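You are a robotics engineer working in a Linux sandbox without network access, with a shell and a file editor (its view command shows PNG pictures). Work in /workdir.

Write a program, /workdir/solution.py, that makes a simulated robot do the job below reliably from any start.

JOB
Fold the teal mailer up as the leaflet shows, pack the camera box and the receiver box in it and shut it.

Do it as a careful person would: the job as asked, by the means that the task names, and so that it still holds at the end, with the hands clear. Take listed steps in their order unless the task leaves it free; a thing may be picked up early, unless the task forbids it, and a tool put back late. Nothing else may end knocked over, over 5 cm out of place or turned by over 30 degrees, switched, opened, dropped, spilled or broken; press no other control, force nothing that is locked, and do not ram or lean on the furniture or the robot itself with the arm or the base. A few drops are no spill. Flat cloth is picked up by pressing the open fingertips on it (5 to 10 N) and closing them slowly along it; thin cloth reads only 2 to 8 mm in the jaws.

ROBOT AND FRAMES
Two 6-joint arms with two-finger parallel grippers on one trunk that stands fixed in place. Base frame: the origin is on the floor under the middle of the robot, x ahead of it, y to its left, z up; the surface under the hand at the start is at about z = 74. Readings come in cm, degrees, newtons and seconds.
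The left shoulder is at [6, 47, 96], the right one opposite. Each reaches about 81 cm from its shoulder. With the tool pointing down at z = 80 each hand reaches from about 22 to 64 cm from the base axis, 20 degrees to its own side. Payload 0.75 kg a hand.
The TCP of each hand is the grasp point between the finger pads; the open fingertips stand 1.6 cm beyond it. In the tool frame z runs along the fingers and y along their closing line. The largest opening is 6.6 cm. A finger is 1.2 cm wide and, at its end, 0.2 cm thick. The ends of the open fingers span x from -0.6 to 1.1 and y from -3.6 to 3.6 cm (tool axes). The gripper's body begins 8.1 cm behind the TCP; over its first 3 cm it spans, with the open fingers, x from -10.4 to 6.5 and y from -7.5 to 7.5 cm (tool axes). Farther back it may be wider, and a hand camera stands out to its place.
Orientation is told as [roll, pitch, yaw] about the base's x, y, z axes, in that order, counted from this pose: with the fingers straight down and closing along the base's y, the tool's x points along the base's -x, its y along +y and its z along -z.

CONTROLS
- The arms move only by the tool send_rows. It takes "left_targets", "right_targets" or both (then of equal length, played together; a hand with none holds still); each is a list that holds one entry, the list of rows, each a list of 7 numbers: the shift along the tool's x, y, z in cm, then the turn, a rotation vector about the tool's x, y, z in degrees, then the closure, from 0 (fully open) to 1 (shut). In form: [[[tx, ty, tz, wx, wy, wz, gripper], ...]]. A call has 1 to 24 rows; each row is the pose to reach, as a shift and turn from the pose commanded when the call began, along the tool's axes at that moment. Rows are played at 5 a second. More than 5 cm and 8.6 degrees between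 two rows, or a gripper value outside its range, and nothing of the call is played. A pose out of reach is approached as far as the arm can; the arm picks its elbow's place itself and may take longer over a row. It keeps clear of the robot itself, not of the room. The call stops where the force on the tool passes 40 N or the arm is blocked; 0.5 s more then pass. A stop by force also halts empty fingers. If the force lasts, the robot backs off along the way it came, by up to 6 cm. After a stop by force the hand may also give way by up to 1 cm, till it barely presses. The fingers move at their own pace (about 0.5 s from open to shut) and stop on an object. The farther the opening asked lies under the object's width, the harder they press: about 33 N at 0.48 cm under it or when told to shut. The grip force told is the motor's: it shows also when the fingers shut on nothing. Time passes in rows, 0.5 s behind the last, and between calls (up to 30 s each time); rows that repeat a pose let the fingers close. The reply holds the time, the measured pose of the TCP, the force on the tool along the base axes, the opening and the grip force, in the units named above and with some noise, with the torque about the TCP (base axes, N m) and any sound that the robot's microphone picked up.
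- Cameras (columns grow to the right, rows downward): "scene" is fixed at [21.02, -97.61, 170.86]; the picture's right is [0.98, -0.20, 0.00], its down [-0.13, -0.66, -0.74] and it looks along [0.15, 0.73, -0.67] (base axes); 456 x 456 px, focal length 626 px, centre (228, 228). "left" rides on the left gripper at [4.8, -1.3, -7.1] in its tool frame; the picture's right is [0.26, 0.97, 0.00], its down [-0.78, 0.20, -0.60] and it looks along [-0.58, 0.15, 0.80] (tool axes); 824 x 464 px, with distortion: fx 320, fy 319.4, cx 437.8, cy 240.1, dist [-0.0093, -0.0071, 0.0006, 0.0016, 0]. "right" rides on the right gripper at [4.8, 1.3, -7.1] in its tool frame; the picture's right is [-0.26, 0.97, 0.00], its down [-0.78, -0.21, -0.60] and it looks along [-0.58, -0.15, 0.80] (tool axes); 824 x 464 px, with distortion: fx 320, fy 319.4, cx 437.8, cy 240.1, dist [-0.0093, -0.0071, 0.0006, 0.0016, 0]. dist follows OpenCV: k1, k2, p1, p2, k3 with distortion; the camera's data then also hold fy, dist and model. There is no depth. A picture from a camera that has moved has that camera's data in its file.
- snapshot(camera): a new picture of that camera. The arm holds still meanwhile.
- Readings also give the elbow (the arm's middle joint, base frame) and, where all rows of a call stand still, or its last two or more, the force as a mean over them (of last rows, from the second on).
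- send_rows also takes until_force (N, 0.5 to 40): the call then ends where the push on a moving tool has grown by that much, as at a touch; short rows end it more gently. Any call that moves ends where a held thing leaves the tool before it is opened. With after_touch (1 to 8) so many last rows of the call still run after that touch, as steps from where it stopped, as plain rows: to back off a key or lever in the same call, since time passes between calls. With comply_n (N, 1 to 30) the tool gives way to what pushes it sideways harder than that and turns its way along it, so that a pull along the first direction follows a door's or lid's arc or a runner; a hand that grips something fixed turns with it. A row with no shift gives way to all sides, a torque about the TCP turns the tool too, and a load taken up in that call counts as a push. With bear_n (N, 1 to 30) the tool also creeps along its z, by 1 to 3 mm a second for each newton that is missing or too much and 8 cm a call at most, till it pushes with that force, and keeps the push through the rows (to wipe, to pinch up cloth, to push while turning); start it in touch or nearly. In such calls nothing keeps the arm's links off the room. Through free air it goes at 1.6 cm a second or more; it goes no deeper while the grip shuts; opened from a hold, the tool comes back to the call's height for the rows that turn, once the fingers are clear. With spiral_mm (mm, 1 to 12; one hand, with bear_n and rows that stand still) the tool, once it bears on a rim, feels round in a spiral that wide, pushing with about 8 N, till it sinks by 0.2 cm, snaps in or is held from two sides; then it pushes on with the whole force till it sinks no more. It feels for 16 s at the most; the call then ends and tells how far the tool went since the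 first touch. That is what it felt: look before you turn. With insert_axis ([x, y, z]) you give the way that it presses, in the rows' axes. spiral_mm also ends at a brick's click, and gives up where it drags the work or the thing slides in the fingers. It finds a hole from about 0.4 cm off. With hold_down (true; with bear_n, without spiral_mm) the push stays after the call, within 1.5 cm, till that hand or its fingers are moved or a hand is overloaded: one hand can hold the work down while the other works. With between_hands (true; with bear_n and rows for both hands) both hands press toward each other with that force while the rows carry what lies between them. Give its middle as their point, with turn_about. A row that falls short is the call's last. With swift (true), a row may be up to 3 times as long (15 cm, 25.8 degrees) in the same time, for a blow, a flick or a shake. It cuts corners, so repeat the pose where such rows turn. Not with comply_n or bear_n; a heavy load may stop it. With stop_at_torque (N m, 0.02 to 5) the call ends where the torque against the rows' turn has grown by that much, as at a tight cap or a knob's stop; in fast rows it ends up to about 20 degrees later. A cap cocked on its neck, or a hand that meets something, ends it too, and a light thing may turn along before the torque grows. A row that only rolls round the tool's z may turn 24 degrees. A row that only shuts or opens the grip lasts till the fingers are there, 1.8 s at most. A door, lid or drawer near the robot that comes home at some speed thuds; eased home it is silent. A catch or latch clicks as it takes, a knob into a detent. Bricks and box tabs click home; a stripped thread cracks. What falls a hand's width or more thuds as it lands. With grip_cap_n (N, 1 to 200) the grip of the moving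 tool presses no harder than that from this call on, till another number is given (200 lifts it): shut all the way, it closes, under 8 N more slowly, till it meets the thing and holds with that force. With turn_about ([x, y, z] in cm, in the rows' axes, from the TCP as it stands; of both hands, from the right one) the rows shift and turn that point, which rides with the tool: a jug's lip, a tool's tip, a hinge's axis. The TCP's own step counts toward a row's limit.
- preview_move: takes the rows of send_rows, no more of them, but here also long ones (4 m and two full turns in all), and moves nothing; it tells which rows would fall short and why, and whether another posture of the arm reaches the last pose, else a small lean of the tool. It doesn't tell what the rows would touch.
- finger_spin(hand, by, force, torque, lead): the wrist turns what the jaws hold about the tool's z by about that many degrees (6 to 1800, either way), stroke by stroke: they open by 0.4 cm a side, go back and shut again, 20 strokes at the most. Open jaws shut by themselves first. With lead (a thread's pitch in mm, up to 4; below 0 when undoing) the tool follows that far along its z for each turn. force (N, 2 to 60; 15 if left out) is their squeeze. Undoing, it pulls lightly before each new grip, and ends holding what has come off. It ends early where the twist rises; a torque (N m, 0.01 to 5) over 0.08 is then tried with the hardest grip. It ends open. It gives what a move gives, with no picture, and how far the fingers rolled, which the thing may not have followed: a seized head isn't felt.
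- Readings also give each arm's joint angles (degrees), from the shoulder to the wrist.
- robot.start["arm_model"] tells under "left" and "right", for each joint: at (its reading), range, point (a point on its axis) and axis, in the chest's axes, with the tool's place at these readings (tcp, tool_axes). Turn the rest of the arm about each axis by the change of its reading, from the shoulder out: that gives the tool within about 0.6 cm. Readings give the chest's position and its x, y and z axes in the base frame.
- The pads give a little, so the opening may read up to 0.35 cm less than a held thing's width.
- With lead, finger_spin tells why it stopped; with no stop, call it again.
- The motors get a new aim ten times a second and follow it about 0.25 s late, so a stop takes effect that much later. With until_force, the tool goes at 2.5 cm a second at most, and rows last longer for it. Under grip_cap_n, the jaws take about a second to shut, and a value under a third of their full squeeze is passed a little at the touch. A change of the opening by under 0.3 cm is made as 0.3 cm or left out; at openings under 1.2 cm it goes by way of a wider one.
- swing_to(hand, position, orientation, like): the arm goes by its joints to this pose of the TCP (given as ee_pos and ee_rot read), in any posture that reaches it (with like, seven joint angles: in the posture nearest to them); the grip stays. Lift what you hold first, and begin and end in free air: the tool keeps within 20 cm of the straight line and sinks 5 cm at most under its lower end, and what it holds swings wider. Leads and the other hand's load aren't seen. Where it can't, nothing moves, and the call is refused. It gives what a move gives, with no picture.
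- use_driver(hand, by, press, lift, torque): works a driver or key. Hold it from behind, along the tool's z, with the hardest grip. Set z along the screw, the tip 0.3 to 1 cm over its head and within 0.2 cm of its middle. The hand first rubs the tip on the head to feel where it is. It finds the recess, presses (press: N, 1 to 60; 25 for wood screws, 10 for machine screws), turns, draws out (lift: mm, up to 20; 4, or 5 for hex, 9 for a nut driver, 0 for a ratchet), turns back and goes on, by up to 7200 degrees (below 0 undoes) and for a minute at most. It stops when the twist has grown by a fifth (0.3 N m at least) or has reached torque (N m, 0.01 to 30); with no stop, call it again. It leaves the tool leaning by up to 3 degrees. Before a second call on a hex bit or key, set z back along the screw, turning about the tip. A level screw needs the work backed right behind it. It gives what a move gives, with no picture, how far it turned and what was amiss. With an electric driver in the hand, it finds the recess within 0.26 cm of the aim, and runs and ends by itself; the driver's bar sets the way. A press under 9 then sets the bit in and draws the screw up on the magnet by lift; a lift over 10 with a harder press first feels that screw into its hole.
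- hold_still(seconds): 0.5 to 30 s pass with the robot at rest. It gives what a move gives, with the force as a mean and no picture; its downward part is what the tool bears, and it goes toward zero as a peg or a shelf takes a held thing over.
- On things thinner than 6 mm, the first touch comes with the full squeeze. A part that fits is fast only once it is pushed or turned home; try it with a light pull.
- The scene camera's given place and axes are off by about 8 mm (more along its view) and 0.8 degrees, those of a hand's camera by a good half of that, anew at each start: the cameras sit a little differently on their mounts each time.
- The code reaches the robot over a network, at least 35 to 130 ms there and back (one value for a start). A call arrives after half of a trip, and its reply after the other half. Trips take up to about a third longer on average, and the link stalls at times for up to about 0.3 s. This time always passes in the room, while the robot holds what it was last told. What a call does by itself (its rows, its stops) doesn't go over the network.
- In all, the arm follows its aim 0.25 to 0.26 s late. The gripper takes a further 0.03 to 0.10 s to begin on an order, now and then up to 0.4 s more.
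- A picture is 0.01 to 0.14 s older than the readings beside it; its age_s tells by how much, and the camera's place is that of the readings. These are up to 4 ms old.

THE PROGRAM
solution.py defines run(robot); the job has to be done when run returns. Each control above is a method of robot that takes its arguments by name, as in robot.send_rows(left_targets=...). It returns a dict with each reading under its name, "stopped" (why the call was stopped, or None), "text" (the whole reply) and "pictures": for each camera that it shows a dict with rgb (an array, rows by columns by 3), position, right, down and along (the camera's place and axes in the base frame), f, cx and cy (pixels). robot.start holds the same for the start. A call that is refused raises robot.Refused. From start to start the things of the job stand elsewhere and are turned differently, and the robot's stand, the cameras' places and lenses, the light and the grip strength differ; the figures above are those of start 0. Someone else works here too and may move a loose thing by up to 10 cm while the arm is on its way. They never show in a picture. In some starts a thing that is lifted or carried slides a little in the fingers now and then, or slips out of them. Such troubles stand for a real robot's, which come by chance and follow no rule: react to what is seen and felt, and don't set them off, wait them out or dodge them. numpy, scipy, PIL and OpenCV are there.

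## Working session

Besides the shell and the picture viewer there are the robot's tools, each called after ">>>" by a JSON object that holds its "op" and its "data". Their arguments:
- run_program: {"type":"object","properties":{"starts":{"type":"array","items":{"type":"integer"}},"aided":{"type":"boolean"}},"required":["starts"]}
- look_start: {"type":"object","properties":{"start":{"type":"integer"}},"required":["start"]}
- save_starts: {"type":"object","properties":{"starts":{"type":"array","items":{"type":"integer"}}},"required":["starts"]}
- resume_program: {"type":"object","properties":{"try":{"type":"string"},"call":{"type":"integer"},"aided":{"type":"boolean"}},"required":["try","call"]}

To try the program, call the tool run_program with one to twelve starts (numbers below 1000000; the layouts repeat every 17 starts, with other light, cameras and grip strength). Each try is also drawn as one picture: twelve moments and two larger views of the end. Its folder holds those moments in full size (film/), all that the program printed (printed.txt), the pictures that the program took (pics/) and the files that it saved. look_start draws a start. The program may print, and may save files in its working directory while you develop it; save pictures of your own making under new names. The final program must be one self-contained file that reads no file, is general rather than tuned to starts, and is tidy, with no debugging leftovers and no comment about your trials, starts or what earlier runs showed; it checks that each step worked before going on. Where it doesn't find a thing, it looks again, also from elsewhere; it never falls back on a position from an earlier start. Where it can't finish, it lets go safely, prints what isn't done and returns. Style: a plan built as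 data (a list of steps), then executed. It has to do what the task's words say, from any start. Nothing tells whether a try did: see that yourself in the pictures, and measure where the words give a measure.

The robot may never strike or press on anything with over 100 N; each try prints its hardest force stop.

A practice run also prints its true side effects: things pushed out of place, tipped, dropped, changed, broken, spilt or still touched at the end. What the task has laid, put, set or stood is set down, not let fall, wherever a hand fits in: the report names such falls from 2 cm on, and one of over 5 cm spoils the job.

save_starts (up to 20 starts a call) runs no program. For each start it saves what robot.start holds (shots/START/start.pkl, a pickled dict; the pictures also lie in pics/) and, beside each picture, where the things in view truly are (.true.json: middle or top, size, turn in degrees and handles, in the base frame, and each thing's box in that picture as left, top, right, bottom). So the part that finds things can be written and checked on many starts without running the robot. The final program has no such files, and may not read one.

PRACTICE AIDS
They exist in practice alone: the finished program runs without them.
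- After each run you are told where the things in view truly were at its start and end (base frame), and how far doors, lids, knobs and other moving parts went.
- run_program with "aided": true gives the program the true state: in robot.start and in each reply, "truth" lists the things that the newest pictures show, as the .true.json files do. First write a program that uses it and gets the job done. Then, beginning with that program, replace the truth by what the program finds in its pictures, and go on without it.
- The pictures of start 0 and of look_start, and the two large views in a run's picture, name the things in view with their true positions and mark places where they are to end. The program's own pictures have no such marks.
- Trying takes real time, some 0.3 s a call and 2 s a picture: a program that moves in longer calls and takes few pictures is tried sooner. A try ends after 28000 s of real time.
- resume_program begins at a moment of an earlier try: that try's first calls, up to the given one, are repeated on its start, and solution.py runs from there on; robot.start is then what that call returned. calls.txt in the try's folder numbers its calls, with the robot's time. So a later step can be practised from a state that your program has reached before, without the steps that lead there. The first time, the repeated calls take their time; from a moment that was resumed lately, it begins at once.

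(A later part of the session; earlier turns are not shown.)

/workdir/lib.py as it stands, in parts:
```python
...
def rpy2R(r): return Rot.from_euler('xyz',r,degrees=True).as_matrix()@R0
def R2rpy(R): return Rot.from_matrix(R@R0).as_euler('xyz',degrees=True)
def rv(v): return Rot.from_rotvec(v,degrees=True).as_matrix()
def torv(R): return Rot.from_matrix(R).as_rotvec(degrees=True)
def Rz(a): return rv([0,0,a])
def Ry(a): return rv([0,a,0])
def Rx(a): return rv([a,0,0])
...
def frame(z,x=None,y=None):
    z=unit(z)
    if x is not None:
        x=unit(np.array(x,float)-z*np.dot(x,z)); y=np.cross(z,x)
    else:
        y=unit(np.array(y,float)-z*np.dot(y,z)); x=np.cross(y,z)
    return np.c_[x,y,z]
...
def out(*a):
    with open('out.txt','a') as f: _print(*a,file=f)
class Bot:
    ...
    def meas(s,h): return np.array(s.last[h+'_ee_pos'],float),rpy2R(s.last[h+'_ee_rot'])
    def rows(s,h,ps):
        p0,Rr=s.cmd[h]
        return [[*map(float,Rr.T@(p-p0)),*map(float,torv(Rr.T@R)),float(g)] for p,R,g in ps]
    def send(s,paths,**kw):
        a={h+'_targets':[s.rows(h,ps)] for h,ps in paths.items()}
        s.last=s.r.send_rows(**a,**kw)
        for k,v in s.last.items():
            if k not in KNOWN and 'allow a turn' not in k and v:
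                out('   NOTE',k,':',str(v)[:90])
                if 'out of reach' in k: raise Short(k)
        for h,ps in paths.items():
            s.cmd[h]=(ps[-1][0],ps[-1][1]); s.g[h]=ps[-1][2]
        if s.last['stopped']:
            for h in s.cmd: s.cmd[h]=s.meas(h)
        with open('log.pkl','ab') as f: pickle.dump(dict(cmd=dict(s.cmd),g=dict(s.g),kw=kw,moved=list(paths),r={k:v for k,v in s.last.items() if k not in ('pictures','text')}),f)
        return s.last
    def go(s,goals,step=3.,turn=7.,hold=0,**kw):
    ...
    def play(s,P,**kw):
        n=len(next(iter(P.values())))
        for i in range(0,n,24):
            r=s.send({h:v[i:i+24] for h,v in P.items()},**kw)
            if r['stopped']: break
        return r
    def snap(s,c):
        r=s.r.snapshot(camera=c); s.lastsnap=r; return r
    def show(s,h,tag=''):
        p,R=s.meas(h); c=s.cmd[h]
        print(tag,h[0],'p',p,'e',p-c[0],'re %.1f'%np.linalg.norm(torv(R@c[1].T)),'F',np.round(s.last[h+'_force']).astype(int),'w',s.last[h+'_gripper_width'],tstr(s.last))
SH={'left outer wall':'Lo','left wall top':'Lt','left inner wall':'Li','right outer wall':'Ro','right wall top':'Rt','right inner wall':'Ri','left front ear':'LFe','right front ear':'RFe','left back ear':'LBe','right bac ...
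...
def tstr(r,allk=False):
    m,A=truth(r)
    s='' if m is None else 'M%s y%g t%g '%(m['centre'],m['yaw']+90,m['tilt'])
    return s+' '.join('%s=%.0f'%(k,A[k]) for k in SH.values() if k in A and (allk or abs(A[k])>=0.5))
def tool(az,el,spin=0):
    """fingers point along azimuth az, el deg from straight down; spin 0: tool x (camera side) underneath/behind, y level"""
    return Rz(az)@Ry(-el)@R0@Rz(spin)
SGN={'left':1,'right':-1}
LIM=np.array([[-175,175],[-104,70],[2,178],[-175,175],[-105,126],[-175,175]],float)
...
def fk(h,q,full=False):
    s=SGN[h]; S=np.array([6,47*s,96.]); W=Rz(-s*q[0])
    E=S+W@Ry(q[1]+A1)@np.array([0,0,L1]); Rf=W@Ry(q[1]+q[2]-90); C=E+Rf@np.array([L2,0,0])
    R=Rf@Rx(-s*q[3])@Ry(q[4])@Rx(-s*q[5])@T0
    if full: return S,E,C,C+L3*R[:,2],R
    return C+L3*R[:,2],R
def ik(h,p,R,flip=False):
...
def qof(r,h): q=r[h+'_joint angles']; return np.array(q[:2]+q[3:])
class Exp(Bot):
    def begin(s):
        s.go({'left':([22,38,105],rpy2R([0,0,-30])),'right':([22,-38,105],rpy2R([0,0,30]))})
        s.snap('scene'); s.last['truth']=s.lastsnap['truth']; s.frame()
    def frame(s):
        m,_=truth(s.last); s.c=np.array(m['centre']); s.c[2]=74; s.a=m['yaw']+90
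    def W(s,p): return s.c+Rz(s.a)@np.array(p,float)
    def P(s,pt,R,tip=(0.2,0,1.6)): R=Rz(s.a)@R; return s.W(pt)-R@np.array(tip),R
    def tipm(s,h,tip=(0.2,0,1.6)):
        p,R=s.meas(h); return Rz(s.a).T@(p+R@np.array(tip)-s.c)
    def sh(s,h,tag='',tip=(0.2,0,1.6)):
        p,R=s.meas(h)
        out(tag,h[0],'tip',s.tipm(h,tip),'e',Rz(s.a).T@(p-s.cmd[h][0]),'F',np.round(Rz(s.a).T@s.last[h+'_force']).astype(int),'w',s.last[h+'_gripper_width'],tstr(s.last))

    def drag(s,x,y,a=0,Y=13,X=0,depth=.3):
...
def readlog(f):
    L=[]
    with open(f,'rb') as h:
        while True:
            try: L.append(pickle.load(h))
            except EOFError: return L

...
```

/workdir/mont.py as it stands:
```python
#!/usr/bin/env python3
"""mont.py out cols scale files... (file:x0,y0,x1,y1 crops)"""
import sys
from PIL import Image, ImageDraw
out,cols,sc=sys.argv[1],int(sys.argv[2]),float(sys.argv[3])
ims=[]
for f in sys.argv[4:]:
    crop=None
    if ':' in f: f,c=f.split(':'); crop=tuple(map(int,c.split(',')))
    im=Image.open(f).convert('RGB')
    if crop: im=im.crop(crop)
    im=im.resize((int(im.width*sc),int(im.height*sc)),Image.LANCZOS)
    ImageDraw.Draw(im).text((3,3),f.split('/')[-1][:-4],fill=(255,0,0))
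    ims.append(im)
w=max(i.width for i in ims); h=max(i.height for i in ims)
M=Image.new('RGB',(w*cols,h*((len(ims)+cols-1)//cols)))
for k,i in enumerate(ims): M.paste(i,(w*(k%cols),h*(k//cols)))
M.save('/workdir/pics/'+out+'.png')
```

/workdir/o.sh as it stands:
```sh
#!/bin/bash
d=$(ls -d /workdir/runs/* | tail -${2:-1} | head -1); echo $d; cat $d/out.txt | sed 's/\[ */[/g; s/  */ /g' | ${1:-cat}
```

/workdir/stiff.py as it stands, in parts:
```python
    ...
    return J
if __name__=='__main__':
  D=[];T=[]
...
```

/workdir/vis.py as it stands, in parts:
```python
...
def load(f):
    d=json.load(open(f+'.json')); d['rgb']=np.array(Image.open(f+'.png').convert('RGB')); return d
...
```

```bash
cd /workdir
python3 - <<'EOF'
import json
for s in range(17):
    T={t['name']:t for t in json.load(open(f'shots/{s}/pics/000_scene.true.json'))['things']}
    g=lambda n:(T[n]['centre'][:2],T[n]['yaw']) if n in T else None
    m=g('teal mailer'); print(s,m[0],(m[1]+90+180)%360-180,g('camera box'),g('receiver box'))
EOF
```

```text
0 [32.1, -4.8] -16.0 ([30.7, 27.0], -41.0) ([35.9, -34.8], 179.0)
1 [30.7, -8.3] -28.0 ([30.3, 29.0], -140.0) ([34.1, -37.2], 47.0)
2 [29.5, -1.4] 30.0 ([29.9, 28.6], 31.0) ([27.3, -28.2], 94.0)
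3 [38.7, -10.4] -31.0 ([36.7, 27.9], -107.0) ([42.5, -36.4], 89.0)
4 [39.2, 18.1] 37.0 ([36.1, 41.1], 19.0) ([38.5, -27.2], 18.0)
5 [34.5, -10.3] -29.0 ([30.0, 31.8], -13.0) ([31.3, -40.9], 28.0)
6 [33.6, 1.6] -14.0 ([30.4, 32.8], 107.0) ([32.2, -37.0], 0.0)
7 [34.8, -12.3] 1.0 ([35.3, 23.6], 42.0) ([40.2, -41.2], 33.0)
8 [34.1, -9.3] -21.0 ([32.3, 27.1], -23.0) ([33.0, -40.9], -27.0)
9 [38.5, -7.4] -37.0 ([35.0, 30.0], 111.0) ([41.2, -36.3], -154.0)
10 [41.2, 12.8] 27.0 ([34.0, 41.5], 169.0) ([36.0, -25.4], -67.0)
11 [35.5, 3.8] 31.0 ([33.8, 33.1], -118.0) ([32.0, -27.2], -146.0)
12 [31.2, -6.6] 20.0 ([39.5, 19.8], 120.0) ([31.6, -33.2], 1.0)
13 [33.6, 6.8] 1.0 ([37.5, 40.2], 51.0) ([38.2, -22.7], 99.0)
14 [31.6, 2.2] -38.0 ([36.0, 37.3], 158.0) ([36.6, -32.0], -101.0)
15 [32.2, 5.6] -7.0 ([37.2, 39.4], -154.0) ([29.9, -22.4], -36.0)
16 [29.1, 5.7] -4.0 ([31.6, 38.6], -93.0) ([29.5, -24.1], -87.0)
```

```bash
cd /workdir && cat > dev.py <<'EOF'
from lib import *
TCP=np.zeros(3); TIP=np.array([.2,0,1.6])
def cs(a): return np.cos(np.radians(a)),np.sin(np.radians(a))
OTHER={'left':'right','right':'left'}
class Dev(Exp):
    def path(s,h,pts,step=1.5,turn=6.,hold=1,tag=None,tip=TIP,**kw):
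        """pts: (point, R, grip) in the mailer frame for the tool point tip"""
        p0,R0_=s.cmd[h]; g0=s.g[h]; rows=[]
        for e in pts:
            pt,R,g=e[:3]; tp=e[3] if len(e)>3 else tip
            p1,R1=s.P(pt,R,tp); w=torv(R0_.T@R1); g1=g0 if g is None else g
            n=max(1,int(np.ceil(max(np.linalg.norm(p1-p0)/step,np.linalg.norm(w)/turn))))
            rows+=[(p0+(p1-p0)*k/n,R0_@rv(w*k/n),g0+(g1-g0)*k/n) for k in range(1,n+1)]
            p0,R0_,g0=p1,R1,g1
        r=s.play({h:rows+rows[-1:]*hold},**kw)
        if tag is not None: s.sh(h,tag,tip)
        return r
    def up(s,h,dz=8,g=None):
        p,R=s.cmd[h]; s.go({h:(p+[0,0,dz],R)},step=2)
        if g is not None: s.go({h:(None,None,g)})
    def hold(s,h,pt,R,depth=1.,z=7):
        s.path(h,[((pt[0],pt[1],z),R,1)],step=3,hold=0)
        s.path(h,[((pt[0],pt[1],-depth),R,1)],step=1,hold=2,tag='hold'); s.frame()
    def lift(s,h,E,n,L,R,gap=1.,dragby=2.,top=68,z0=7):
        """friction lift of the flap edge at E, outward direction n, hinge L behind it"""
        o=OTHER[h]; E=np.array([*E,0.]); n=np.array([*n,0.]); Z=np.array([0,0,1.])
        tip=np.array([.2,3.3*np.sign(R[:,1]@n),1.6])
        s.path(h,[(E+gap*n+z0*Z,R,0)],step=3,tip=tip,hold=0)
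        s.path(h,[(E+gap*n-.4*Z,R,0)],step=.7,tip=tip,tag='plant')
        s.go({o:(s.cmd[o][0]+Rz(s.a)@n*dragby,)},step=.4,hold=1); s.sh(o,'drag'); s.frame()
        t=s.tipm(h,tip); t[2]=0; H=t-L*n; r=L-.8
        for ths in (range(5,36,5),range(40,top+1,4)):
            s.path(h,[(H+r*cs(a)[0]*n+(.3+r*cs(a)[1])*Z,R,0) for a in ths],step=.3,tip=tip,tag='arc')
        return tip
    def lidpose(s,B,Lid,w,X=18.6,d=3.6,sy=1):
        """TCP point and tool axes for a pinch on the left wing"""
        RB=Ry(-B); RL=Ry(-B-Lid); Rw=RL@Rx(w)
        p=np.array([5.65,0,.15])+RB@[6.3,0,0]+RL@[X-11.95,8.17,0]+Rw@[0,d,0]
        return p,frame(Rw@[0,-1,0],x=Rw@[-1,0,0])
    def back(s):
        s.hold('right',(17,-3),tool(50,25))
        R=tool(-90,15,-90)
        tip=s.lift('left',(18.6,13.55),(0,1),5.38,R)
        s.path('left',[((18.6,14.5,6),R,0),((18.6,14.5,1.5),R,0)],tip=tip,tag='out')
        s.up('right'); s.hold('right',(0,-18),tool(70,20))
        p,R=s.lidpose(0,0,65)
        s.path('left',[(p,R,.5)],tip=TCP,step=.7); s.path('left',[(p,R,1)],tip=TCP,hold=3,tag='pinch')
        for seg in ([(15,0,55),(30,0,42),(45,0,30)],[(60,0,20),(75,0,10),(90,0,0)],[(105,-10,0),(120,-25,0),(135,-40,0)],[(145,-50,0),(155,-60,0)],[(165,-70,0)]):
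            s.path('left',[(*s.lidpose(*e),1) for e in seg],tip=TCP,step=1,turn=4,tag=str(seg[-1]))
EOF
cat > solution.py <<'EOF'
import sys,os
sys.path.insert(0,'/workdir')
from dev import *
def run(robot):
    b=Dev(robot); b.begin()
    b.drag(30,0)
    b.back()
    b.r.hold_still(seconds=3)
    b.snap('scene')
    p,R=b.cmd['left']; b.go({'left':(p,R,0)},hold=2); b.sh('left','open')
    b.go({'left':(p+[0,7,2],R,0)},step=1); b.sh('left','away')
    b.r.hold_still(seconds=3); b.go({'left':(None,)}); b.sh('left','later')
EOF
```

```text
(no output)
```

>>> {"op": "run_program", "data": {"starts": [6], "aided": true}}

```text
start 6: the program crashed; ended at 14 s after 7 calls; force stops 0; side effects: none; picture: runs/017_start6/film.png
truly, at the start (base frame, cm): teal mailer middle [33.6, 1.6, 74.1], turned -104.0 degrees; camera box middle [30.4, 32.8, 75.0], turned 107.0 degrees; teal mailer inside top [34.0, 1.5, 74.3], turned -104.0 degrees; receiver box middle [32.2, -37.0, 74.9], turned 0.0 degrees; teal mailer right wall top middle [29.7, -13.9, 74.1], turned to 0.0 degrees (shut 90.0, open 0.0); teal mailer right outer wall middle [30.5, -10.5, 74.1], turned to -0.0 degrees (shut 90.0, open 0.0); teal mailer right inner wall middle [28.8, -17.2, 74.1], turned to 0.0 degrees (shut 90.0, open 0.0); teal mailer right back ear middle [39.2, -11.7, 74.1], turned to 0.0 degrees (shut 90.0, open 0.0); teal mailer right front ear middle [22.4, -7.4, 74.1], turned to -0.0 degrees (shut 90.0, open 0.0); teal mailer left outer wall middle [36.7, 13.7, 74.1], turned to -0.0 degrees (shut 90.0, open 0.0); teal mailer left front ear middle [28.0, 14.9, 74.1], turned to -0.0 degrees (shut 90.0, open 0.0); teal mailer left wall top middle [37.5, 17.1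, 74.1], turned to 0.0 degrees (shut 90.0, open 0.0); teal mailer right lid wing middle [48.0, -12.9, 74.1], turned to 0.0 degrees (shut 90.0, open 0.0); teal mailer back wall middle [42.1, -0.6, 74.1], turned to -0.0 degrees (shut 90.0, open 0.0); teal mailer left inner wall middle [38.4, 20.4, 74.1], turned to 0.0 degrees (shut 90.0, open 0.0); teal mailer front wall middle [25.1, 3.8, 74.1], turned to 0.0 degrees (shut 90.0, open 0.0)
truly, at the end (base frame, cm): teal mailer middle [32.0, 0.6, 74.2], turned -97.0 degrees; camera box middle [30.4, 32.8, 75.0], turned 107.0 degrees; teal mailer inside top [32.4, 0.6, 74.3], turned -97.0 degrees; receiver box middle [32.2, -37.0, 74.9], turned 0.0 degrees; teal mailer left outer wall middle [33.5, 13.1, 74.2], turned to -0.0 degrees (shut 90.0, open 0.0); teal mailer left wall top middle [33.9, 16.5, 74.2], turned to 0.8 degrees (shut 90.0, open 0.0); teal mailer lid middle [49.4, -1.4, 74.2], turned to -0.0 degrees (shut 90.0, open 0.0); teal mailer left front ear middle [24.8, 13.1, 74.2], turned to 0.1 degrees (shut 90.0, open 0.0); teal mailer right lid wing middle [48.1, -11.9, 74.2], turned to 0.1 degrees (shut 90.0, open 0.0); teal mailer left inner wall middle [34.3, 19.9, 74.2], turned to -0.0 degrees (shut 90.0, open 0.0); teal mailer back wall middle [40.8, -0.4, 74.2], turned to 0.0 degrees (shut 90.0, open 0.0); teal mailer right back ear middle [39.3, -11.8, 74.2], turned to 0.1 degrees (shut 90.0, open 0.0); teal mailer tuck flap middle [57.6, -2.4, 74.1], turned to 0.0 degrees (shut 90.0, open 0.0); teal mailer left back ear middle [42.0, 11.0, 74.2], turned to 0.2 degrees (shut 90.0, open 0.0); teal mailer front wall middle [23.3, 1.7, 74.2], turned to 0.1 degrees (shut 90.0, open 0.0); teal mailer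 left lid wing middle [50.6, 9.0, 74.2], turned to 0.0 degrees (shut 90.0, open 0.0)
truly, parts that move: teal mailer right wall top turns from 90 (shut) to 0 (open) degrees: 0 at the start, 0 to 0.8 on the way, 0.8 at the end; teal mailer right outer wall turns from 90 (shut) to 0 (open) degrees: -0 at the start, -0.1 to -0 on the way, -0 at the end; teal mailer right inner wall turns from 90 (shut) to 0 (open) degrees: 0 at the start, 0 to 0 on the way, -0 at the end; teal mailer right back ear turns from 90 (shut) to 0 (open) degrees: 0 at the start, 0 to 0.1 on the way, 0.1 at the end; teal mailer right front ear turns from 90 (shut) to 0 (open) degrees: -0 at the start, -0 to 0.1 on the way, 0.1 at the end; teal mailer left outer wall turns from 90 (shut) to 0 (open) degrees: -0 at the start, -0 to -0 on the way, -0 at the end; teal mailer left front ear turns from 90 (shut) to 0 (open) degrees: -0 at the start, -0 to 0.1 on the way, 0.1 at the end; teal mailer left wall top turns from 90 (shut) to 0 (open) degrees: 0 at the start, 0 to 0.8 on the way, 0.8 at the end
Traceback (most recent call last):
  File "solution.py", line 7, in run
    b.back()
    ~~~~~~^^
  File "/workdir/dev.py", line 41, in back
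    s.hold('right',(17,-3),tool(50,25))
    ~~~~~~^^^^^^^^^^^^^^^^^^^^^^^^^^^^^
  File "/workdir/dev.py", line 22, in hold
    s.path(h,[((pt[0],pt[1],z),R,1)],step=3,hold=0)
    ~~~~~~^^^^^^^^^^^^^^^^^^^^^^^^^^^^^^^^^^^^^^^^^
  File "/workdir/dev.py", line 15, in path
    r=s.play({h:rows+rows[-1:]*hold},**kw)
  File "/workdir/lib.py", line 63, in play
    r=s.send({h:v[i:i+24] for h,v in P.items()},**kw)
  File "/workdir/lib.py", line 40, in send
    if 'out of reach' in k: raise Short(k)
                            ^^^^^^^^^^^^^^
lib.Short: right hand out of reach, approached as far as the arm can
```

```bash
cd /workdir && ./o.sh
```

```text
/workdir/runs/017_start6
dragged l tip [1.76 12.91 0.59] e [1.71 -0.06 0.87] F [7 2 5] w 0.0 M[32.4, 1.0, 74.2] y-8 t0 Lt=1 Rt=1
dragged r tip [0.12 -11.59 0.88] e [0.1 1.36 1.15] F [0 5 6] w 0.0 M[32.4, 1.0, 74.2] y-8 t0 Lt=1 Rt=1
after drag M[32.0, 0.6, 74.2] y-7 t0 Lt=1 Rt=1
 NOTE right hand out of reach, approached as far as the arm can : row 7 (row 7: joint 4, 6 at its end (1 is at the shoulder); short by 2.0 cm and 4.0 degree
```

```bash
cd /workdir && python3 - <<'EOF'
from lib import *
L=readlog('runs/017_start6/log.pkl')
for e in L:
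    r=e['r']; print(r['clock'],r['right_ee_pos'],r['right_ee_rot'],r['right_joint angles'],e['cmd']['right'][0])
import pickle
s=pickle.load(open('shots/6/start.pkl','rb'))
print([ (j['range']) for j in s['arm_model']['right']['joints']] if 'joints' in s['arm_model']['right'] else s['arm_model']['right'])
print(s['chest position'],s['right_elbow'],s['right_ee_pos'],s['right_joint angles'])
for k in range(17):
    s=pickle.load(open(f'shots/{k}/start.pkl','rb')); print(k,s['chest position'],np.array(s['chest axes'])[0],fk('right',qof(s,'right'))[0]-s['right_ee_pos'])
EOF
python3 mont.py m 3 1 runs/017_start6/film/0[3579]* runs/017_start6/film/1*
```

```text
2.6 [22.15, -37.92, 104.99] [0.4, -0.6, 29.8] [28.9, -33.6, 0.0, 122.3, 0.4, 90.7, -0.9] [ 22. -38. 105.]
5.8 [30.01, -11.89, 82.02] [-0.4, -29.9, 56.2] [55.7, 16.5, 0.0, 125.8, -0.8, 7.8, 0.3] [ 30.1  -11.53  81.49]
8.0 [30.25, -11.12, 76.37] [-0.2, -31.1, 56.4] [56.0, 27.1, 0.0, 125.1, 0.7, -3.2, -1.1] [ 30.1  -11.53  75.19]
9.9 [29.89, -12.23, 76.34] [-0.2, -32.0, 70.8] [50.7, 26.6, 0.0, 127.0, -69.0, -11.0, 51.3] [ 29.79 -13.59  75.19]
11.7 [29.79, -13.79, 83.01] [0.1, -29.6, 69.7] [49.6, 13.4, 0.0, 128.0, -136.9, -14.4, 120.1] [ 29.79 -13.59  83.49]
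{'at': [51.9, 16.49, 0.0, 81.72, 0.03, 82.73, 51.57], 'range': [[-175.0, 175.0], [-104.0, 70.0], [0.0, 0.0], [2.0, 178.0], [-175.0, 175.0], [-105.0, 126.0], [-175.0, 175.0]], 'point': [[6.0, -47.0, -4.8], [6.0, -47.0, 0.0], [6.0, -47.0, 0.0], [14.78, -35.81, 27.08], [26.99, -20.23, 24.22], [33.1, -12.44, 22.79], [32.99, -12.57, 12.32]], 'axis': [[0.0, 0.0, 1.0], [-0.7869, 0.6171, 0.0], [0.0, 0.0, 0.0], [-0.7869, 0.6171, 0.0], [0.6108, 0.7788, -0.1428], [-0.7868, 0.6172, 0.0005], [-0.0105, -0.0127, -0.9999]], 'slides': [False, False, False, False, False, False, False], 'tcp': [32.9, -12.69, 2.82], 'tool_axes': [[-0.9999, -0.0048, 0.0098], [-0.0049, 0.9999, -0.0126], [-0.0098, -0.0127, -0.9999]]}
[0.0, 0.01, 96.01] [14.8, -35.81, 123.1] [32.92, -12.67, 98.8] [51.9, 16.5, 0.0, 81.7, 0.0, 82.7, 51.6]
0 [0.01, -0.02, 96.0] [1. 0. 0.] [ 0.01 -0.02 -0.05]
1 [0.01, 0.02, 95.99] [1. 0. 0.] [-0.01  0.01 -0.01]
2 [-0.0, -0.01, 96.0] [1. 0. 0.] [ 0.01  0.04 -0.03]
3 [0.01, -0.01, 95.99] [1. 0. 0.] [ 0.02 -0.   -0.07]
4 [0.01, 0.01, 96.01] [1. 0. 0.] [ 0.06  0.03 -0.03]
5 [-0.0, -0.01, 96.02] [1. 0. 0.] [ 0.02  0.04 -0.02]
6 [0.0, 0.01, 96.01] [1. 0. 0.] [ 0.02  0.02 -0.02]
7 [0.01, 0.0, 96.01] [1. 0. 0.] [0.06 0.01 0.01]
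8 [0.01, 0.01, 96.02] [1. 0. 0.] [ 0.03 -0.04 -0.1 ]
9 [-0.0, 0.01, 96.01] [1. 0. 0.] [ 0.01  0.04 -0.02]
10 [0.01, 0.0, 96.01] [1. 0. 0.] [ 0.02  0.03 -0.03]
11 [-0.01, -0.0, 96.0] [1. 0. 0.] [ 0.06  0.03 -0.05]
12 [0.02, 0.01, 95.99] [1. 0. 0.] [ 0.04  0.01 -0.04]
13 [0.01, -0.01, 95.99] [1. 0. 0.] [ 0.04  0.01 -0.03]
14 [0.01, 0.0, 95.99] [1. 0. 0.] [ 0.07  0.02 -0.1 ]
15 [-0.0, 0.01, 95.99] [1. 0. 0.] [ 0.03  0.04 -0.06]
16 [-0.01, 0.02, 96.01] [1. 0. 0.] [-0.    0.03 -0.01]
```

```bash
cd /workdir
cat > fake.py <<'EOF'
"""offline check of reach, wrist singularity and hand clearances"""
import pickle,sys,os
from lib import *
def handpts(g):
    w=3.3*(1-g); P=[]
    for sy in (-1,1):
        P+=[(x,sy*(w+.2),1.6) for x in (-.4,.8)]+[(x,sy*min(7.5,w+3.1),-4.7) for x in (-2.6,3)]
        P+=[(x,sy*7.5,z) for x in (-2,2) for z in (-6.7,-8.5)]+[(x,sy*2.3,z) for x in (-6,-10.4) for z in (-9.5,-14)]+[(6.5,sy*2,-7.6),(6.5,sy*2,-10),(3,sy*4,-14),(-3,sy*4,-14)]
    return np.array(P)
class Fake:
    class Refused(Exception): pass
    def __init__(s,start=6,pose=None):
        s.start=pickle.load(open('/workdir/shots/%d/start.pkl'%start,'rb')); s.s=dict(s.start); s.n=0; s.t=0
        s.q={h:qof(s.start,h) for h in SGN}; s.cmd={h:(np.array(s.start[h+'_ee_pos']),rpy2R(s.start[h+'_ee_rot'])) for h in SGN}; s.g={h:0 for h in SGN}
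        m=[t for t in json.load(open('/workdir/shots/%d/pics/000_scene.true.json'%start))['things'] if t['name']=='teal mailer'][0]
        s.m=m; s.bot=None; s.start['truth']=[m]
        if pose: s.m.update(centre=[pose[0],pose[1],74.1],yaw=pose[2]-90)
    def reply(s):
        r=dict(stopped=None,clock=s.t)
        for h in SGN:
            p,R=s.cmd[h]; r.update({h+'_ee_pos':list(p),h+'_ee_rot':list(R2rpy(R)),h+'_force':[0,0,0],h+'_gripper_width':6.6*(1-s.g[h]),h+'_finger_force':0,h+'_joint angles':list(s.q[h][:2])+[0]+list(s.q[h][2:])})
        if s.bot is not None and hasattr(s.bot,'c'): s.m.update(centre=[*s.bot.c[:2],74.1],yaw=s.bot.a-90)
        r['truth']=[s.m]; return r
    def snapshot(s,camera): return s.reply()
    def hold_still(s,seconds): return s.reply()
    def send_rows(s,**kw):
        s.n+=1; W={}; base=dict(s.cmd); hs=[h for h in SGN if h+'_targets' in kw]
        def warn(k,v,big=False):
            if k not in W or (v>W[k] if big else v<W[k]): W[k]=v
        for i in range(len(kw[hs[0]+'_targets'][0])):
            s.t+=.2
            for h in hs:
                row=kw[h+'_targets'][0][i]; p0,R0_=base[h]; p=p0+R0_@row[:3]; R=R0_@rv(row[3:6]); s.cmd[h]=(p,R); s.g[h]=row[6]
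                c=[q for q in (ik(h,p,R),ik(h,p,R,True)) if q is not None]
                if not c: warn(h+' UNREACH',0); continue
                for q in c: q[[3,5]]+=360*np.round((s.q[h][[3,5]]-q[[3,5]])/360)
                q=min(c,key=lambda q:np.abs(q-s.q[h]).sum())
                if np.abs(q-s.q[h]).max()>22: warn(h+' jump',np.abs(q-s.q[h]).max(),1)
                s.q[h]=q
                if abs(q[4])<14: warn(h+' q4',abs(q[4]))
                m=np.minimum(q-LIM[:,0],LIM[:,1]-q)
                if m.min()<6: warn(h+' lim%d'%m.argmin(),m.min())
                d=np.linalg.norm(p-20*R[:,2]-[6,47*SGN[h],96])
                if d>57.5: warn(h+' far',d,1)
                P=handpts(s.g[h])@R.T+p; body=P[np.r_[2:14,16:28]]
                if body[:,2].min()<75.5: warn(h+' table',body[:,2].min()-74)
                dp=np.maximum(P[:,0]-17.5,P[:,2]-83.3).min()
                if dp<1.5: warn(h+' plate',dp)
            A,B=[handpts(s.g[h])@s.cmd[h][1].T+s.cmd[h][0] for h in SGN]
            d=np.linalg.norm(A[:,None]-B,axis=2).min()
            if d<5: warn('hands',d)
        s.t+=.5
        if W:
            import inspect
            print('call',s.n,[f'{f.function}:{f.lineno}' for f in inspect.stack()[3:7] if 'dev' in f.filename or 'solution' in f.filename],{k:round(float(v),1) for k,v in W.items()},{h[0]:np.round(s.q[h]).astype(int).tolist() for h in hs})
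        return s.reply()
if __name__=='__main__':
    os.makedirs('/tmp/fk',exist_ok=True); os.chdir('/tmp/fk')
    for f in os.listdir('.'): os.remove(f)
    sys.path.insert(0,'/workdir'); import lib, solution
    F=Fake(int(sys.argv[1]) if len(sys.argv)>1 else 6,[float(x) for x in sys.argv[2:5]] or None); init=lib.Bot.__init__
    def i2(s,r): init(s,r); F.bot=s
    lib.Bot.__init__=i2
    solution.run(F); print('calls',F.n,'time %.0f'%F.t)
EOF
python3 - <<'EOF'
s=open('/workdir/dev.py').read()
a=s.index("    def hold(s"); b=s.index("    def lift(s")
s=s[:a]+'''    def presser(s,h,pt):
        """tool axes (mailer frame) for pressing on pt: upright, leaning only as far as the reach asks"""
        d=s.W([pt[0],pt[1],0])[:2]-[6,47*SGN[h]]; r=np.hypot(*d)
        return tool(np.degrees(np.arctan2(d[1],d[0]))-s.a,np.degrees(np.arcsin(np.clip((r-53)/20,0,.8))))
    def press(s,pts,sink=1.4,z=7):
        T={h:s.presser(h,p) for h,p in pts.items()}
        s.go({h:(*s.P((*p,z),T[h]),1) for h,p in pts.items()})
        s.go({h:s.P((*p,-.4),T[h]) for h,p in pts.items()},step=1,hold=1)
        s.go({h:(s.cmd[h][0]-[0,0,np.clip(sink-(s.meas(h)[0][2]-s.cmd[h][0][2]),-.5,1.2)],) for h in pts},step=.5,hold=1)
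        for h in pts: s.sh(h,'press')
        s.frame()
    def drag(s,x,y,a=0,pts=None):
        s.frame(); pts=pts or {'left':(0,13),'right':(0,-13)}; s.press(pts)
        z={h:(s.cmd[h][0]+s.cmd[h][1]@TIP)[2]-74 for h in pts}
        c0,a0=s.c.copy(),s.a; n=int(max(np.hypot(x-c0[0],y-c0[1])/.6,abs(a-a0)/2.))+2; P={h:[] for h in SGN}
        for k in range(1,n+1):
            s.c=c0+(np.array([x,y,74])-c0)*k/n; s.a=a0+(a-a0)*k/n
            for h,p in pts.items(): P[h].append((*s.P((*p,z[h]),s.presser(h,p)),1))
        s.play(P)
        for h in SGN: s.sh(h,'dragged')
        s.go({h:(s.cmd[h][0]+[0,0,2.5],) for h in SGN},step=.25)
        s.go({h:(s.cmd[h][0]+[0,0,7],) for h in SGN}); s.frame(); out('after drag',tstr(s.last))
'''+s[b:]
s=s.replace("s.hold('right',(17,-3),tool(50,25))","s.go({'left':([36,30,90],)}); s.press({'right':(17,-4)})").replace("s.hold('right',(0,-18),tool(70,20))","s.press({'right':(0,-20)})")
open('/workdir/dev.py','w').write(s)
EOF
python3 fake.py 6
```

```text
call 3 ['press:28', 'drag:33', 'run:6'] {'left table': -0.4, 'right table': -0.4} {'l': [47, 38, 95, 0, 47, 0], 'r': [56, 36, 99, 0, 45, 0]}
call 4 ['press:29', 'drag:33', 'run:6'] {'left table': -1.6, 'right table': -1.6} {'l': [47, 40, 95, 0, 45, 0], 'r': [56, 38, 99, 0, 43, 0]}
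call 5 ['drag:39', 'run:6'] {'left table': -1.6, 'right table': -1.6} {'l': [55, 36, 104, 0, 40, 0], 'r': [55, 36, 104, 0, 40, 0]}
call 6 ['drag:41', 'run:6'] {'left table': -1.4, 'right table': -1.4} {'l': [55, 32, 104, 0, 44, 0], 'r': [55, 32, 104, 0, 44, 0]}
call 10 ['press:28', 'back:60', 'run:7'] {'right table': -0.6} {'r': [46, 51, 70, 0, 39, 0]}
call 11 ['press:29', 'back:60', 'run:7'] {'right table': -1.8} {'r': [46, 53, 70, 0, 38, 0]}
call 13 ['path:15', 'lift:48', 'back:62', 'run:7'] {'hands': 4.1, 'left table': -0.5} {'l': [35, 49, 72, 16, 51, 26]}
call 14 ['lift:49', 'back:62', 'run:7'] {'right table': -1.8, 'hands': 2.7} {'r': [48, 56, 64, -1, 41, 2]}
call 15 ['path:15', 'lift:52', 'back:62', 'run:7'] {'left table': -0.2, 'hands': 1.4} {'l': [37, 48, 68, 15, 56, 29]}
call 16 ['path:15', 'lift:52', 'back:62', 'run:7'] {'hands': 1.6} {'l': [38, 49, 62, 14, 60, 32]}
call 17 ['path:15', 'back:63', 'run:7'] {'hands': 2.1, 'left table': 1.4} {'l': [35, 47, 72, 15, 53, 27]}
call 18 ['up:19', 'back:64', 'run:7'] {'right table': 0.2, 'hands': 2.6} {'r': [48, 48, 64, -1, 50, 2]}
call 20 ['press:28', 'back:64', 'run:7'] {'right table': -0.4} {'r': [48, 28, 118, 0, 35, 0]}
call 21 ['press:29', 'back:64', 'run:7'] {'right table': -1.6} {'r': [48, 29, 118, 0, 33, 0]}
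call 22 ['path:15', 'back:66', 'run:7'] {'left table': 1.2} {'l': [34, 48, 75, 29, 46, 16]}
call 26 ['path:15', 'back:68', 'run:7'] {'left lim5': -2.1} {'l': [32, 41, 130, 121, 85, -177]}
call 27 ['path:15', 'back:68', 'run:7'] {'left lim5': -5.7} {'l': [33, 44, 131, 123, 87, -181]}
call 28 ['path:15', 'back:68', 'run:7'] {'left lim5': -7.3} {'l': [34, 46, 130, 123, 88, -182]}
call 29 ['run:10'] {'left lim5': -7.3} {'l': [34, 46, 130, 123, 88, -182]}
call 30 ['run:11'] {'left lim5': -10.0} {'l': [20, 42, 138, 110, 90, -185]}
call 31 ['run:12'] {'left lim5': -10.0} {'l': [20, 42, 138, 110, 90, -185]}
calls 31 time 66/workdir/fake.py:56: UserWarning: Gimbal lock detected. Setting third angle to zero since it is not possible to uniquely determine all angles.
  return s.reply()
```

```bash
cd /workdir && python3 - <<'EOF'
s=open('/workdir/fake.py').read()
s=s.replace("np.r_[2:14,16:28]","np.r_[2:16,18:32]").replace("import pickle,sys,os","import pickle,sys,os,warnings; warnings.simplefilter('ignore')")
open('/workdir/fake.py','w').write(s)
s=open('/workdir/dev.py').read()
s=s.replace("""        return tool(np.degrees(np.arctan2(d[1],d[0]))-s.a,np.degrees(np.arcsin(np.clip((r-53)/20,0,.8))))""",
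"""        az=np.degrees(np.arctan2(d[1],d[0]))
        return tool(az-s.a,np.degrees(np.arcsin(np.clip((r-53)/20,0,.8))),az+10*SGN[h])""")
s=s.replace("s.press({'right':(17,-4)})","s.press({'right':(16,-6.5)})")
s=s.replace("""([(15,0,55),(30,0,42),(45,0,30)],[(60,0,20),(75,0,10),(90,0,0)],[(105,-10,0),(120,-25,0),(135,-40,0)],[(145,-50,0),(155,-60,0)],[(165,-70,0)])""",
"""([(15,0,55),(30,0,42),(45,0,30)],[(60,-5,20),(75,-15,10),(90,-25,0)],[(105,-40,0)],[(120,-55,0)],[(135,-65,0)],[(150,-75,0)],[(160,-82,0)])""")
open('/workdir/dev.py','w').write(s)
EOF
python3 fake.py 6; python3 -c "
from lib import *
print(tool(50,0,60)[:,0], tool(-50,0,-60)[:,0])"
```

```text
call 14 ['lift:50', 'back:63', 'run:7'] {'hands': 4.8} {'r': [47, 55, 64, 0, 50, 37]}
call 15 ['path:15', 'lift:53', 'back:63', 'run:7'] {'hands': 4.0} {'l': [37, 48, 68, 15, 56, 29]}
call 16 ['path:15', 'lift:53', 'back:63', 'run:7'] {'hands': 3.6} {'l': [38, 49, 62, 14, 60, 32]}
call 17 ['path:15', 'back:64', 'run:7'] {'hands': 4.3} {'l': [35, 47, 72, 15, 53, 27]}
call 18 ['up:19', 'back:65', 'run:7'] {'hands': 4.4} {'r': [47, 47, 63, 0, 59, 37]}
calls 33 time 65
[-0.98  0.17  0.  ] [-0.98 -0.17  0.  ]
```

>>> {"op": "run_program", "data": {"starts": [6], "aided": true}}

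```text
start 6: the program ran to its end; ended at 74 s after 37 calls; force stops 0; side effects: parcel right inner is still touched; picture: runs/018_start6/film.png
truly, at the start (base frame, cm): teal mailer middle [33.6, 1.6, 74.1], turned -104.0 degrees; camera box middle [30.4, 32.8, 75.0], turned 107.0 degrees; teal mailer inside top [34.0, 1.5, 74.3], turned -104.0 degrees; receiver box middle [32.2, -37.0, 74.9], turned 0.0 degrees; teal mailer right wall top middle [29.7, -13.9, 74.1], turned to 0.0 degrees (shut 90.0, open 0.0); teal mailer right outer wall middle [30.5, -10.5, 74.1], turned to -0.0 degrees (shut 90.0, open 0.0); teal mailer right inner wall middle [28.8, -17.2, 74.1], turned to 0.0 degrees (shut 90.0, open 0.0); teal mailer right back ear middle [39.2, -11.7, 74.1], turned to 0.0 degrees (shut 90.0, open 0.0); teal mailer right front ear middle [22.4, -7.4, 74.1], turned to -0.0 degrees (shut 90.0, open 0.0); teal mailer left outer wall middle [36.7, 13.7, 74.1], turned to -0.0 degrees (shut 90.0, open 0.0); teal mailer left front ear middle [28.0, 14.9, 74.1], turned to -0.0 degrees (shut 90.0, open 0.0); teal mailer left wall top middle [37.5, 17.1, 74.1], turned to 0.0 degrees (shut 90.0, open 0.0); teal mailer right lid wing middle [48.0, -12.9, 74.1], turned to 0.0 degrees (shut 90.0, open 0.0); teal mailer back wall middle [42.1, -0.6, 74.1], turned to -0.0 degrees (shut 90.0, open 0.0); teal mailer left inner wall middle [38.4, 20.4, 74.1], turned to 0.0 degrees (shut 90.0, open 0.0); teal mailer front wall middle [25.1, 3.8, 74.1], turned to 0.0 degrees (shut 90.0, open 0.0)
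truly, at the end (base frame, cm): teal mailer middle [31.2, 1.9, 74.2], turned -94.0 degrees; camera box middle [30.4, 32.8, 75.0], turned 107.0 degrees; teal mailer inside top [31.5, 1.8, 74.3], turned -94.0 degrees; receiver box middle [32.2, -37.0, 74.9], turned 0.0 degrees; teal mailer right inner wall middle [29.8, -17.5, 74.1], turned to 0.2 degrees (shut 90.0, open 0.0); teal mailer right wall top middle [30.0, -14.1, 74.1], turned to -0.1 degrees (shut 90.0, open 0.0); teal mailer right outer wall middle [30.3, -10.6, 74.1], turned to -0.0 degrees (shut 90.0, open 0.0); teal mailer left inner wall middle [32.5, 21.2, 74.2], turned to 0.0 degrees (shut 90.0, open 0.0); teal mailer left wall top middle [32.3, 17.8, 74.2], turned to 0.6 degrees (shut 90.0, open 0.0); teal mailer right back ear middle [39.0, -10.2, 74.2], turned to 0.1 degrees (shut 90.0, open 0.0); teal mailer left outer wall middle [32.0, 14.3, 74.2], turned to -0.0 degrees (shut 90.0, open 0.0); teal mailer right front ear middle [21.7, -9.0, 74.2], turned to 0.1 degrees (shut 90.0, open 0.0); teal mailer left back ear middle [40.6, 12.7, 74.2], turned to 0.3 degrees (shut 90.0, open 0.0); teal mailer left front ear middle [23.3, 13.9, 74.2], turned to 0.1 degrees (shut 90.0, open 0.0); teal mailer right lid wing middle [47.8, -9.9, 74.2], turned to 0.3 degrees (shut 90.0, open 0.0); teal mailer left lid wing middle [49.3, 11.1, 74.2], turned to 0.0 degrees (shut 90.0, open 0.0)
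truly, parts that move: teal mailer right wall top turns from 90 (shut) to 0 (open) degrees: 0 at the start, -0.1 to 0.6 on the way, -0.1 at the end; teal mailer right outer wall turns from 90 (shut) to 0 (open) degrees: -0 at the start, -0.1 to -0 on the way, -0 at the end; teal mailer right inner wall turns from 90 (shut) to 0 (open) degrees: 0 at the start, 0 to 0.2 on the way, 0.2 at the end; teal mailer right back ear turns from 90 (shut) to 0 (open) degrees: 0 at the start, 0 to 0.1 on the way, 0.1 at the end; teal mailer right front ear turns from 90 (shut) to 0 (open) degrees: -0 at the start, -0 to 0.1 on the way, 0.1 at the end; teal mailer left outer wall turns from 90 (shut) to 0 (open) degrees: -0 at the start, -0.1 to 0.1 on the way, -0 at the end; teal mailer left front ear turns from 90 (shut) to 0 (open) degrees: -0 at the start, -0 to 0.1 on the way, 0.1 at the end; teal mailer left wall top turns from 90 (shut) to 0 (open) degrees: 0 at the start, 0 to 1 on the way, 0.6 at the end
```

```bash
cd /workdir && ./o.sh
```

```text
/workdir/runs/018_start6
press l tip [0.37 12.88 0.24] e [0.36 -0.1 1.37] F [-10 7 22] w 0.0 M[33.6, 1.6, 74.1] y-14 t0 Lt=1
press r tip [0.37 -12.65 0.22] e [0.36 0.34 1.3 ] F [-2 -6 17] w 0.0 M[33.6, 1.6, 74.1] y-14 t0 Lt=1
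dragged l tip [3.07 13.38 0.33] e [3.02 0.43 1.47] F [11 0 13] w 0.0 M[31.7, 0.9, 74.1] y-8 t0 Lt=1 Rt=1
dragged r tip [0.4 -11.7 0.25] e [0.36 1.26 1.33] F [3 7 13] w 0.0 M[31.7, 0.9, 74.1] y-8 t0 Lt=1 Rt=1
after drag M[30.3, 0.2, 74.2] y-4 t0 Lt=1 Rt=1
press r tip [16.34 -6.3 0.45] e [0.33 0.18 1.39] F [-5 -7 13] w 0.0 M[30.4, 0.3, 74.2] y-4 t0 Lt=1 Rt=1
plant l tip [18.86 14.43 0.09] e [0.26 -0.11 0.5 ] F [-1 1 2] w 6.58 M[30.4, 0.3, 74.2] y-4 t0 Lt=1 Rt=1
drag r tip [17.1 -4.97 0.46] e [1.18 -0.38 1.4 ] F [-8 -12 15] w 0.0 M[31.4, 1.7, 74.2] y-4 t0 Lt=1 Rt=0
arc l tip [17.59 11.78 1.74] e [-0.44 0.17 -1.21] F [-1 1 -4] w 6.58 M[31.4, 1.7, 74.2] y-4 t0 Lt=1 Rt=0
arc l tip [18.11 9.56 4.73] e [0.03 0.02 0.19] F [-9 6 2] w 6.58 M[31.4, 1.8, 74.2] y-4 t0 Lt=1 Rt=0
out l tip [18.86 14.03 2.04] e [0.26 -0.45 0.56] F [0 0 3] w 6.58 M[31.4, 1.8, 74.2] y-4 t0 Lt=1 Rt=0
press r tip [0.21 -19.75 0.21] e [0.19 0.23 1.37] F [-6 -9 30] w 0.0 M[31.1, 1.8, 74.2] y-4 t0 
pinch l tip [18.52 9.49 3.05] e [-0.08 -0.21 -0.36] F [6 -3 0] w 0.0 M[31.1, 1.8, 74.2] y-4 t0 
(45, 0, 30) l tip [13.49 11.14 10.16] e [-0.05 -0.15 -0.42] F [5 -2 -4] w 0.0 M[31.1, 1.8, 74.2] y-4 t0 Lt=1
(90, -25, 0) l tip [8.33 11.45 12.79] e [-0.13 -0.32 0.31] F [-5 0 3] w 0.0 M[31.1, 1.8, 74.2] y-4 t0 Lt=1
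(105, -40, 0) l tip [6.96 11.66 12.04] e [0.13 -0.11 -0.22] F [3 -1 -3] w 0.0 M[31.1, 1.8, 74.2] y-4 t0 Lt=1
(120, -55, 0) l tip [5.53 11.67 11.45] e [0.22 -0.1 -0.18] F [4 -1 -4] w 0.0 M[31.1, 1.8, 74.2] y-4 t0 Lt=1
(135, -65, 0) l tip [3.75 11.75 10.8 ] e [0.28 -0.02 -0.05] F [2 -1 -4] w 0.0 M[31.1, 1.8, 74.2] y-4 t0 Lt=1
(150, -75, 0) l tip [2.22 11.59 10.23] e [0.3 -0.18 0.51] F [2 -1 3] w 0.0 M[31.1, 1.8, 74.2] y-4 t0 Lt=1
(160, -82, 0) l tip [1.49 11.62 9.27] e [0.38 -0.15 0.46] F [2 -1 2] w 0.0 M[31.1, 1.8, 74.2] y-4 t0 Lt=1
open l tip [1.26 10.01 8.98] e [0.19 -0.16 0.35] F [-3 0 3] w 6.58 M[31.1, 1.8, 74.2] y-4 t0 Lt=1
away l tip [0.65 16.7 10.35] e [0.07 -0.45 -0.27] F [2 0 -7] w 6.58 M[31.1, 1.8, 74.2] y-4 t0 Lt=1
later l tip [0.62 16.73 10.41] e [0.05 -0.42 -0.21] F [2 -1 -6] w 6.58 M[31.2, 1.9, 74.2] y-4 t0 Lt=1
```

```bash
cd /workdir && cat > fr.py <<'EOF'
from lib import *
import glob,matplotlib
EOF
cat > fr.py <<'EOF'
from lib import *
import glob
def near(h,p,R,q):
    c=[x for x in (ik(h,p,R),ik(h,p,R,True)) if x is not None]
    return min(c,key=lambda x:np.abs(x-q).sum()) if c else None
for run,h in (('015_start13','left'),('018_start6','left')):
    L=readlog(f'runs/{run}/log.pkl'); prev=None; print(run)
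    for e in L:
        r=e['r']; q=qof(r,h); qc=near(h,*e['cmd'][h],q)
        if h in e['moved'] and prev is not None and np.linalg.norm(r[h+'_force'])<9:
            print(np.round(qc).astype(int),'d',np.round(qc-prev).astype(int),'e',np.round(q-qc,1))
        prev=qc
EOF
python3 fr.py | sed 's/\[ */[/g; s/  */ /g'
```

```text
015_start13
[27 14 130 25 32 7] d [-2 47 7 25 -59 8] e [0.2 -0.8 0.5 -0.5 0.3 0.6]
[27 22 130 33 25 -1] d [0 8 0 8 -7 -9] e [0.2 -0.7 -0.1 -0.2 0.4 0.5]
[28 20 128 30 27 3] d [1 -1 -2 -3 2 5] e [-1.2 0.5 0.4 -0.6 0.3 -0.3]
[29 19 128 28 29 6] d [0 -2 0 -2 2 2] e [-1.3 0.7 0.5 -0.5 0.2 -0.2]
[29 17 127 26 30 8] d [1 -1 0 -2 2 2] e [-1.5 0.9 0.6 -0.4 -0.1 -0.5]
[34 15 122 21 36 19] d [1 0 -1 -1 1 2] e [-0.3 -0.2 0.2 -0.1 -0. -0. ]
[25 7 128 21 40 10] d [-10 -8 6 0 4 -9] e [0.2 0.9 -0.5 0. -0.3 -0.1]
[23 8 127 21 41 8] d [-1 1 -1 0 1 -2] e [0.2 -0. 0.2 0.3 0. -0. ]
[2 25 134 72 48 -62] d [-22 17 7 51 7 -69] e [0.5 -0.1 -0.7 0.4 0.2 0.1]
[13 25 133 80 44 -58] d [12 0 -2 8 -4 4] e [0.1 0.3 0.1 0.2 0.3 -0.1]
[4 24 134 73 48 -60] d [-10 -1 2 -7 3 -3] e [0.7 0.7 -0.4 0.7 0.2 0.2]
[17 22 132 80 43 -52] d [13 -2 -3 7 -4 8] e [-1. 0.9 0.3 -0.2 0.2 -0.1]
[4 21 135 70 49 -56] d [-13 -1 3 -9 5 -4] e [0.6 0.8 -0.5 0.8 0.1 0. ]
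[21 22 130 81 42 -49] d [17 1 -4 10 -6 7] e [-0.6 -0.2 0.1 -0.5 0.3 0.2]
[6 20 134 71 48 -55] d [-15 -2 4 -10 6 -5] e [0.4 0.9 -0.5 0.6 0.1 0.1]
[24 22 129 81 41 -46] d [18 2 -6 10 -7 8] e [-0.6 -0.2 0.1 -0. 0.3 -0.1]
[10 19 134 73 47 -52] d [-15 -2 5 -8 6 -6] e [0.3 0.8 -0.3 0.7 0.1 -0.1]
[27 22 127 82 39 -43] d [18 2 -7 9 -7 9] e [0.2 -0.1 0. 0.2 0.1 -0.2]
[13 19 133 74 46 -50] d [-14 -3 6 -7 6 -7] e [0.1 1.3 -0.7 0.5 0.2 -0.2]
[30 23 125 83 38 -41] d [17 4 -8 8 -8 9] e [-0.2 -0.4 0.3 -0.1 0.4 -0.3]
[17 19 132 77 44 -48] d [-13 -3 7 -6 6 -7] e [0.1 0.9 -0.7 0.3 0.1 0.2]
[33 24 122 83 37 -38] d [16 5 -10 6 -7 10] e [-0.1 -0.4 0. -0.4 0.3 0.3]
[21 20 130 79 42 -47] d [-13 -4 8 -4 6 -8] e [0.4 0.8 -0.8 0.1 -0. 0.6]
018_start6
[47 30 94 0 57 37] d [17 63 -29 0 -35 37] e [-0.5 -0.7 0.8 0.5 0.3 -1. ]
[55 32 104 0 44 45] d [0 -3 0 0 3 0] e [-0.2 1.2 -0.6 0.1 -0.2 -0.3]
[55 23 102 0 55 45] d [0 -9 -2 0 10 0] e [-0.2 1.1 0.4 0. -0.6 -0.2]
[30 5 116 0 59 20] d [-25 -18 13 0 4 -25] e [-0.2 0.7 -0.3 0.7 -0.2 -0.6]
[35 53 65 16 55 23] d [0 7 2 1 -8 -3] e [-0. -0.2 -0.7 0.2 0.4 0.1]
[36 52 59 14 61 26] d [1 -1 -5 -1 6 3] e [-0.1 1.1 0.2 0.4 -0. -0. ]
[33 51 64 15 58 22] d [-5 -2 11 2 -7 -7] e [0.2 0.3 -1.6 0.1 0.9 0.5]
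[32 51 69 28 52 12] d [-1 0 4 13 -6 -10] e [0.2 0.9 -1. -0.1 0.6 0.1]
[32 51 69 28 52 12] d [0 0 0 0 0 0] e [0.2 0.9 -0.9 0.2 0.5 0.1]
[27 35 114 120 50 -110] d [-5 -16 45 92 -2 -122] e [0.2 0.7 -0.6 -0.3 -0.2 0.7]
[22 44 110 106 82 -130] d [-6 9 -4 -14 33 -20] e [0.5 -0.2 -0.1 0.4 0.2 0.4]
[22 43 113 107 83 -133] d [1 -1 4 1 0 -3] e [0.1 0.8 -0.7 0.2 0.3 0.6]
[23 43 116 108 83 -136] d [1 0 3 1 1 -3] e [0. 0.7 -0.9 -0. 0.1 0.6]
[24 44 120 109 84 -144] d [1 0 3 1 1 -9] e [-0.1 0.4 -0.8 -0.1 -0.1 0.8]
[25 45 122 111 85 -153] d [1 1 2 1 1 -9] e [0.2 -0.6 -0.4 0.4 -0.1 0.4]
[26 47 123 111 86 -158] d [1 1 1 1 1 -5] e [0.2 -0.4 -0.5 0.4 -0.1 0.5]
[26 47 123 111 86 -158] d [0 0 0 0 0 0] e [0.2 -0.2 -0.5 0.2 0.1 0.3]
[13 42 129 99 89 -159] d [-13 -5 7 -12 3 -1] e [0.9 1. -0.8 0.7 0.2 0.5]
[13 42 129 99 89 -159] d [0 0 0 0 0 0] e [0.9 0.9 -0.7 0.6 0.2 0.5]
```

```bash
cd /workdir && python3 - <<'EOF'
s=open('/workdir/dev.py').read()
s=s.replace("""        s.path(h,[(E+gap*n-.4*Z,R,0)],step=.7,tip=tip,tag='plant')
""","""        s.path(h,[(E+gap*n+.2*Z,R,0)],step=1,tip=tip); s.touch(h); s.sh(h,'plant',tip)
""").replace("gap=1.,dragby=2.,","gap=1.,dragby=2.5,")
s=s.replace("    def presser(s","""    def touch(s,h,step=.4):
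        for _ in range(8):
            z=s.meas(h)[0][2]; s.go({h:(s.cmd[h][0]-[0,0,step],)},hold=1)
            if z-s.meas(h)[0][2]<.25*step and s.meas(h)[0][2]-s.cmd[h][0][2]>.7: return True
    def presser(s""")
open('/workdir/dev.py','w').write(s)
EOF
```

```text
(no output)
```

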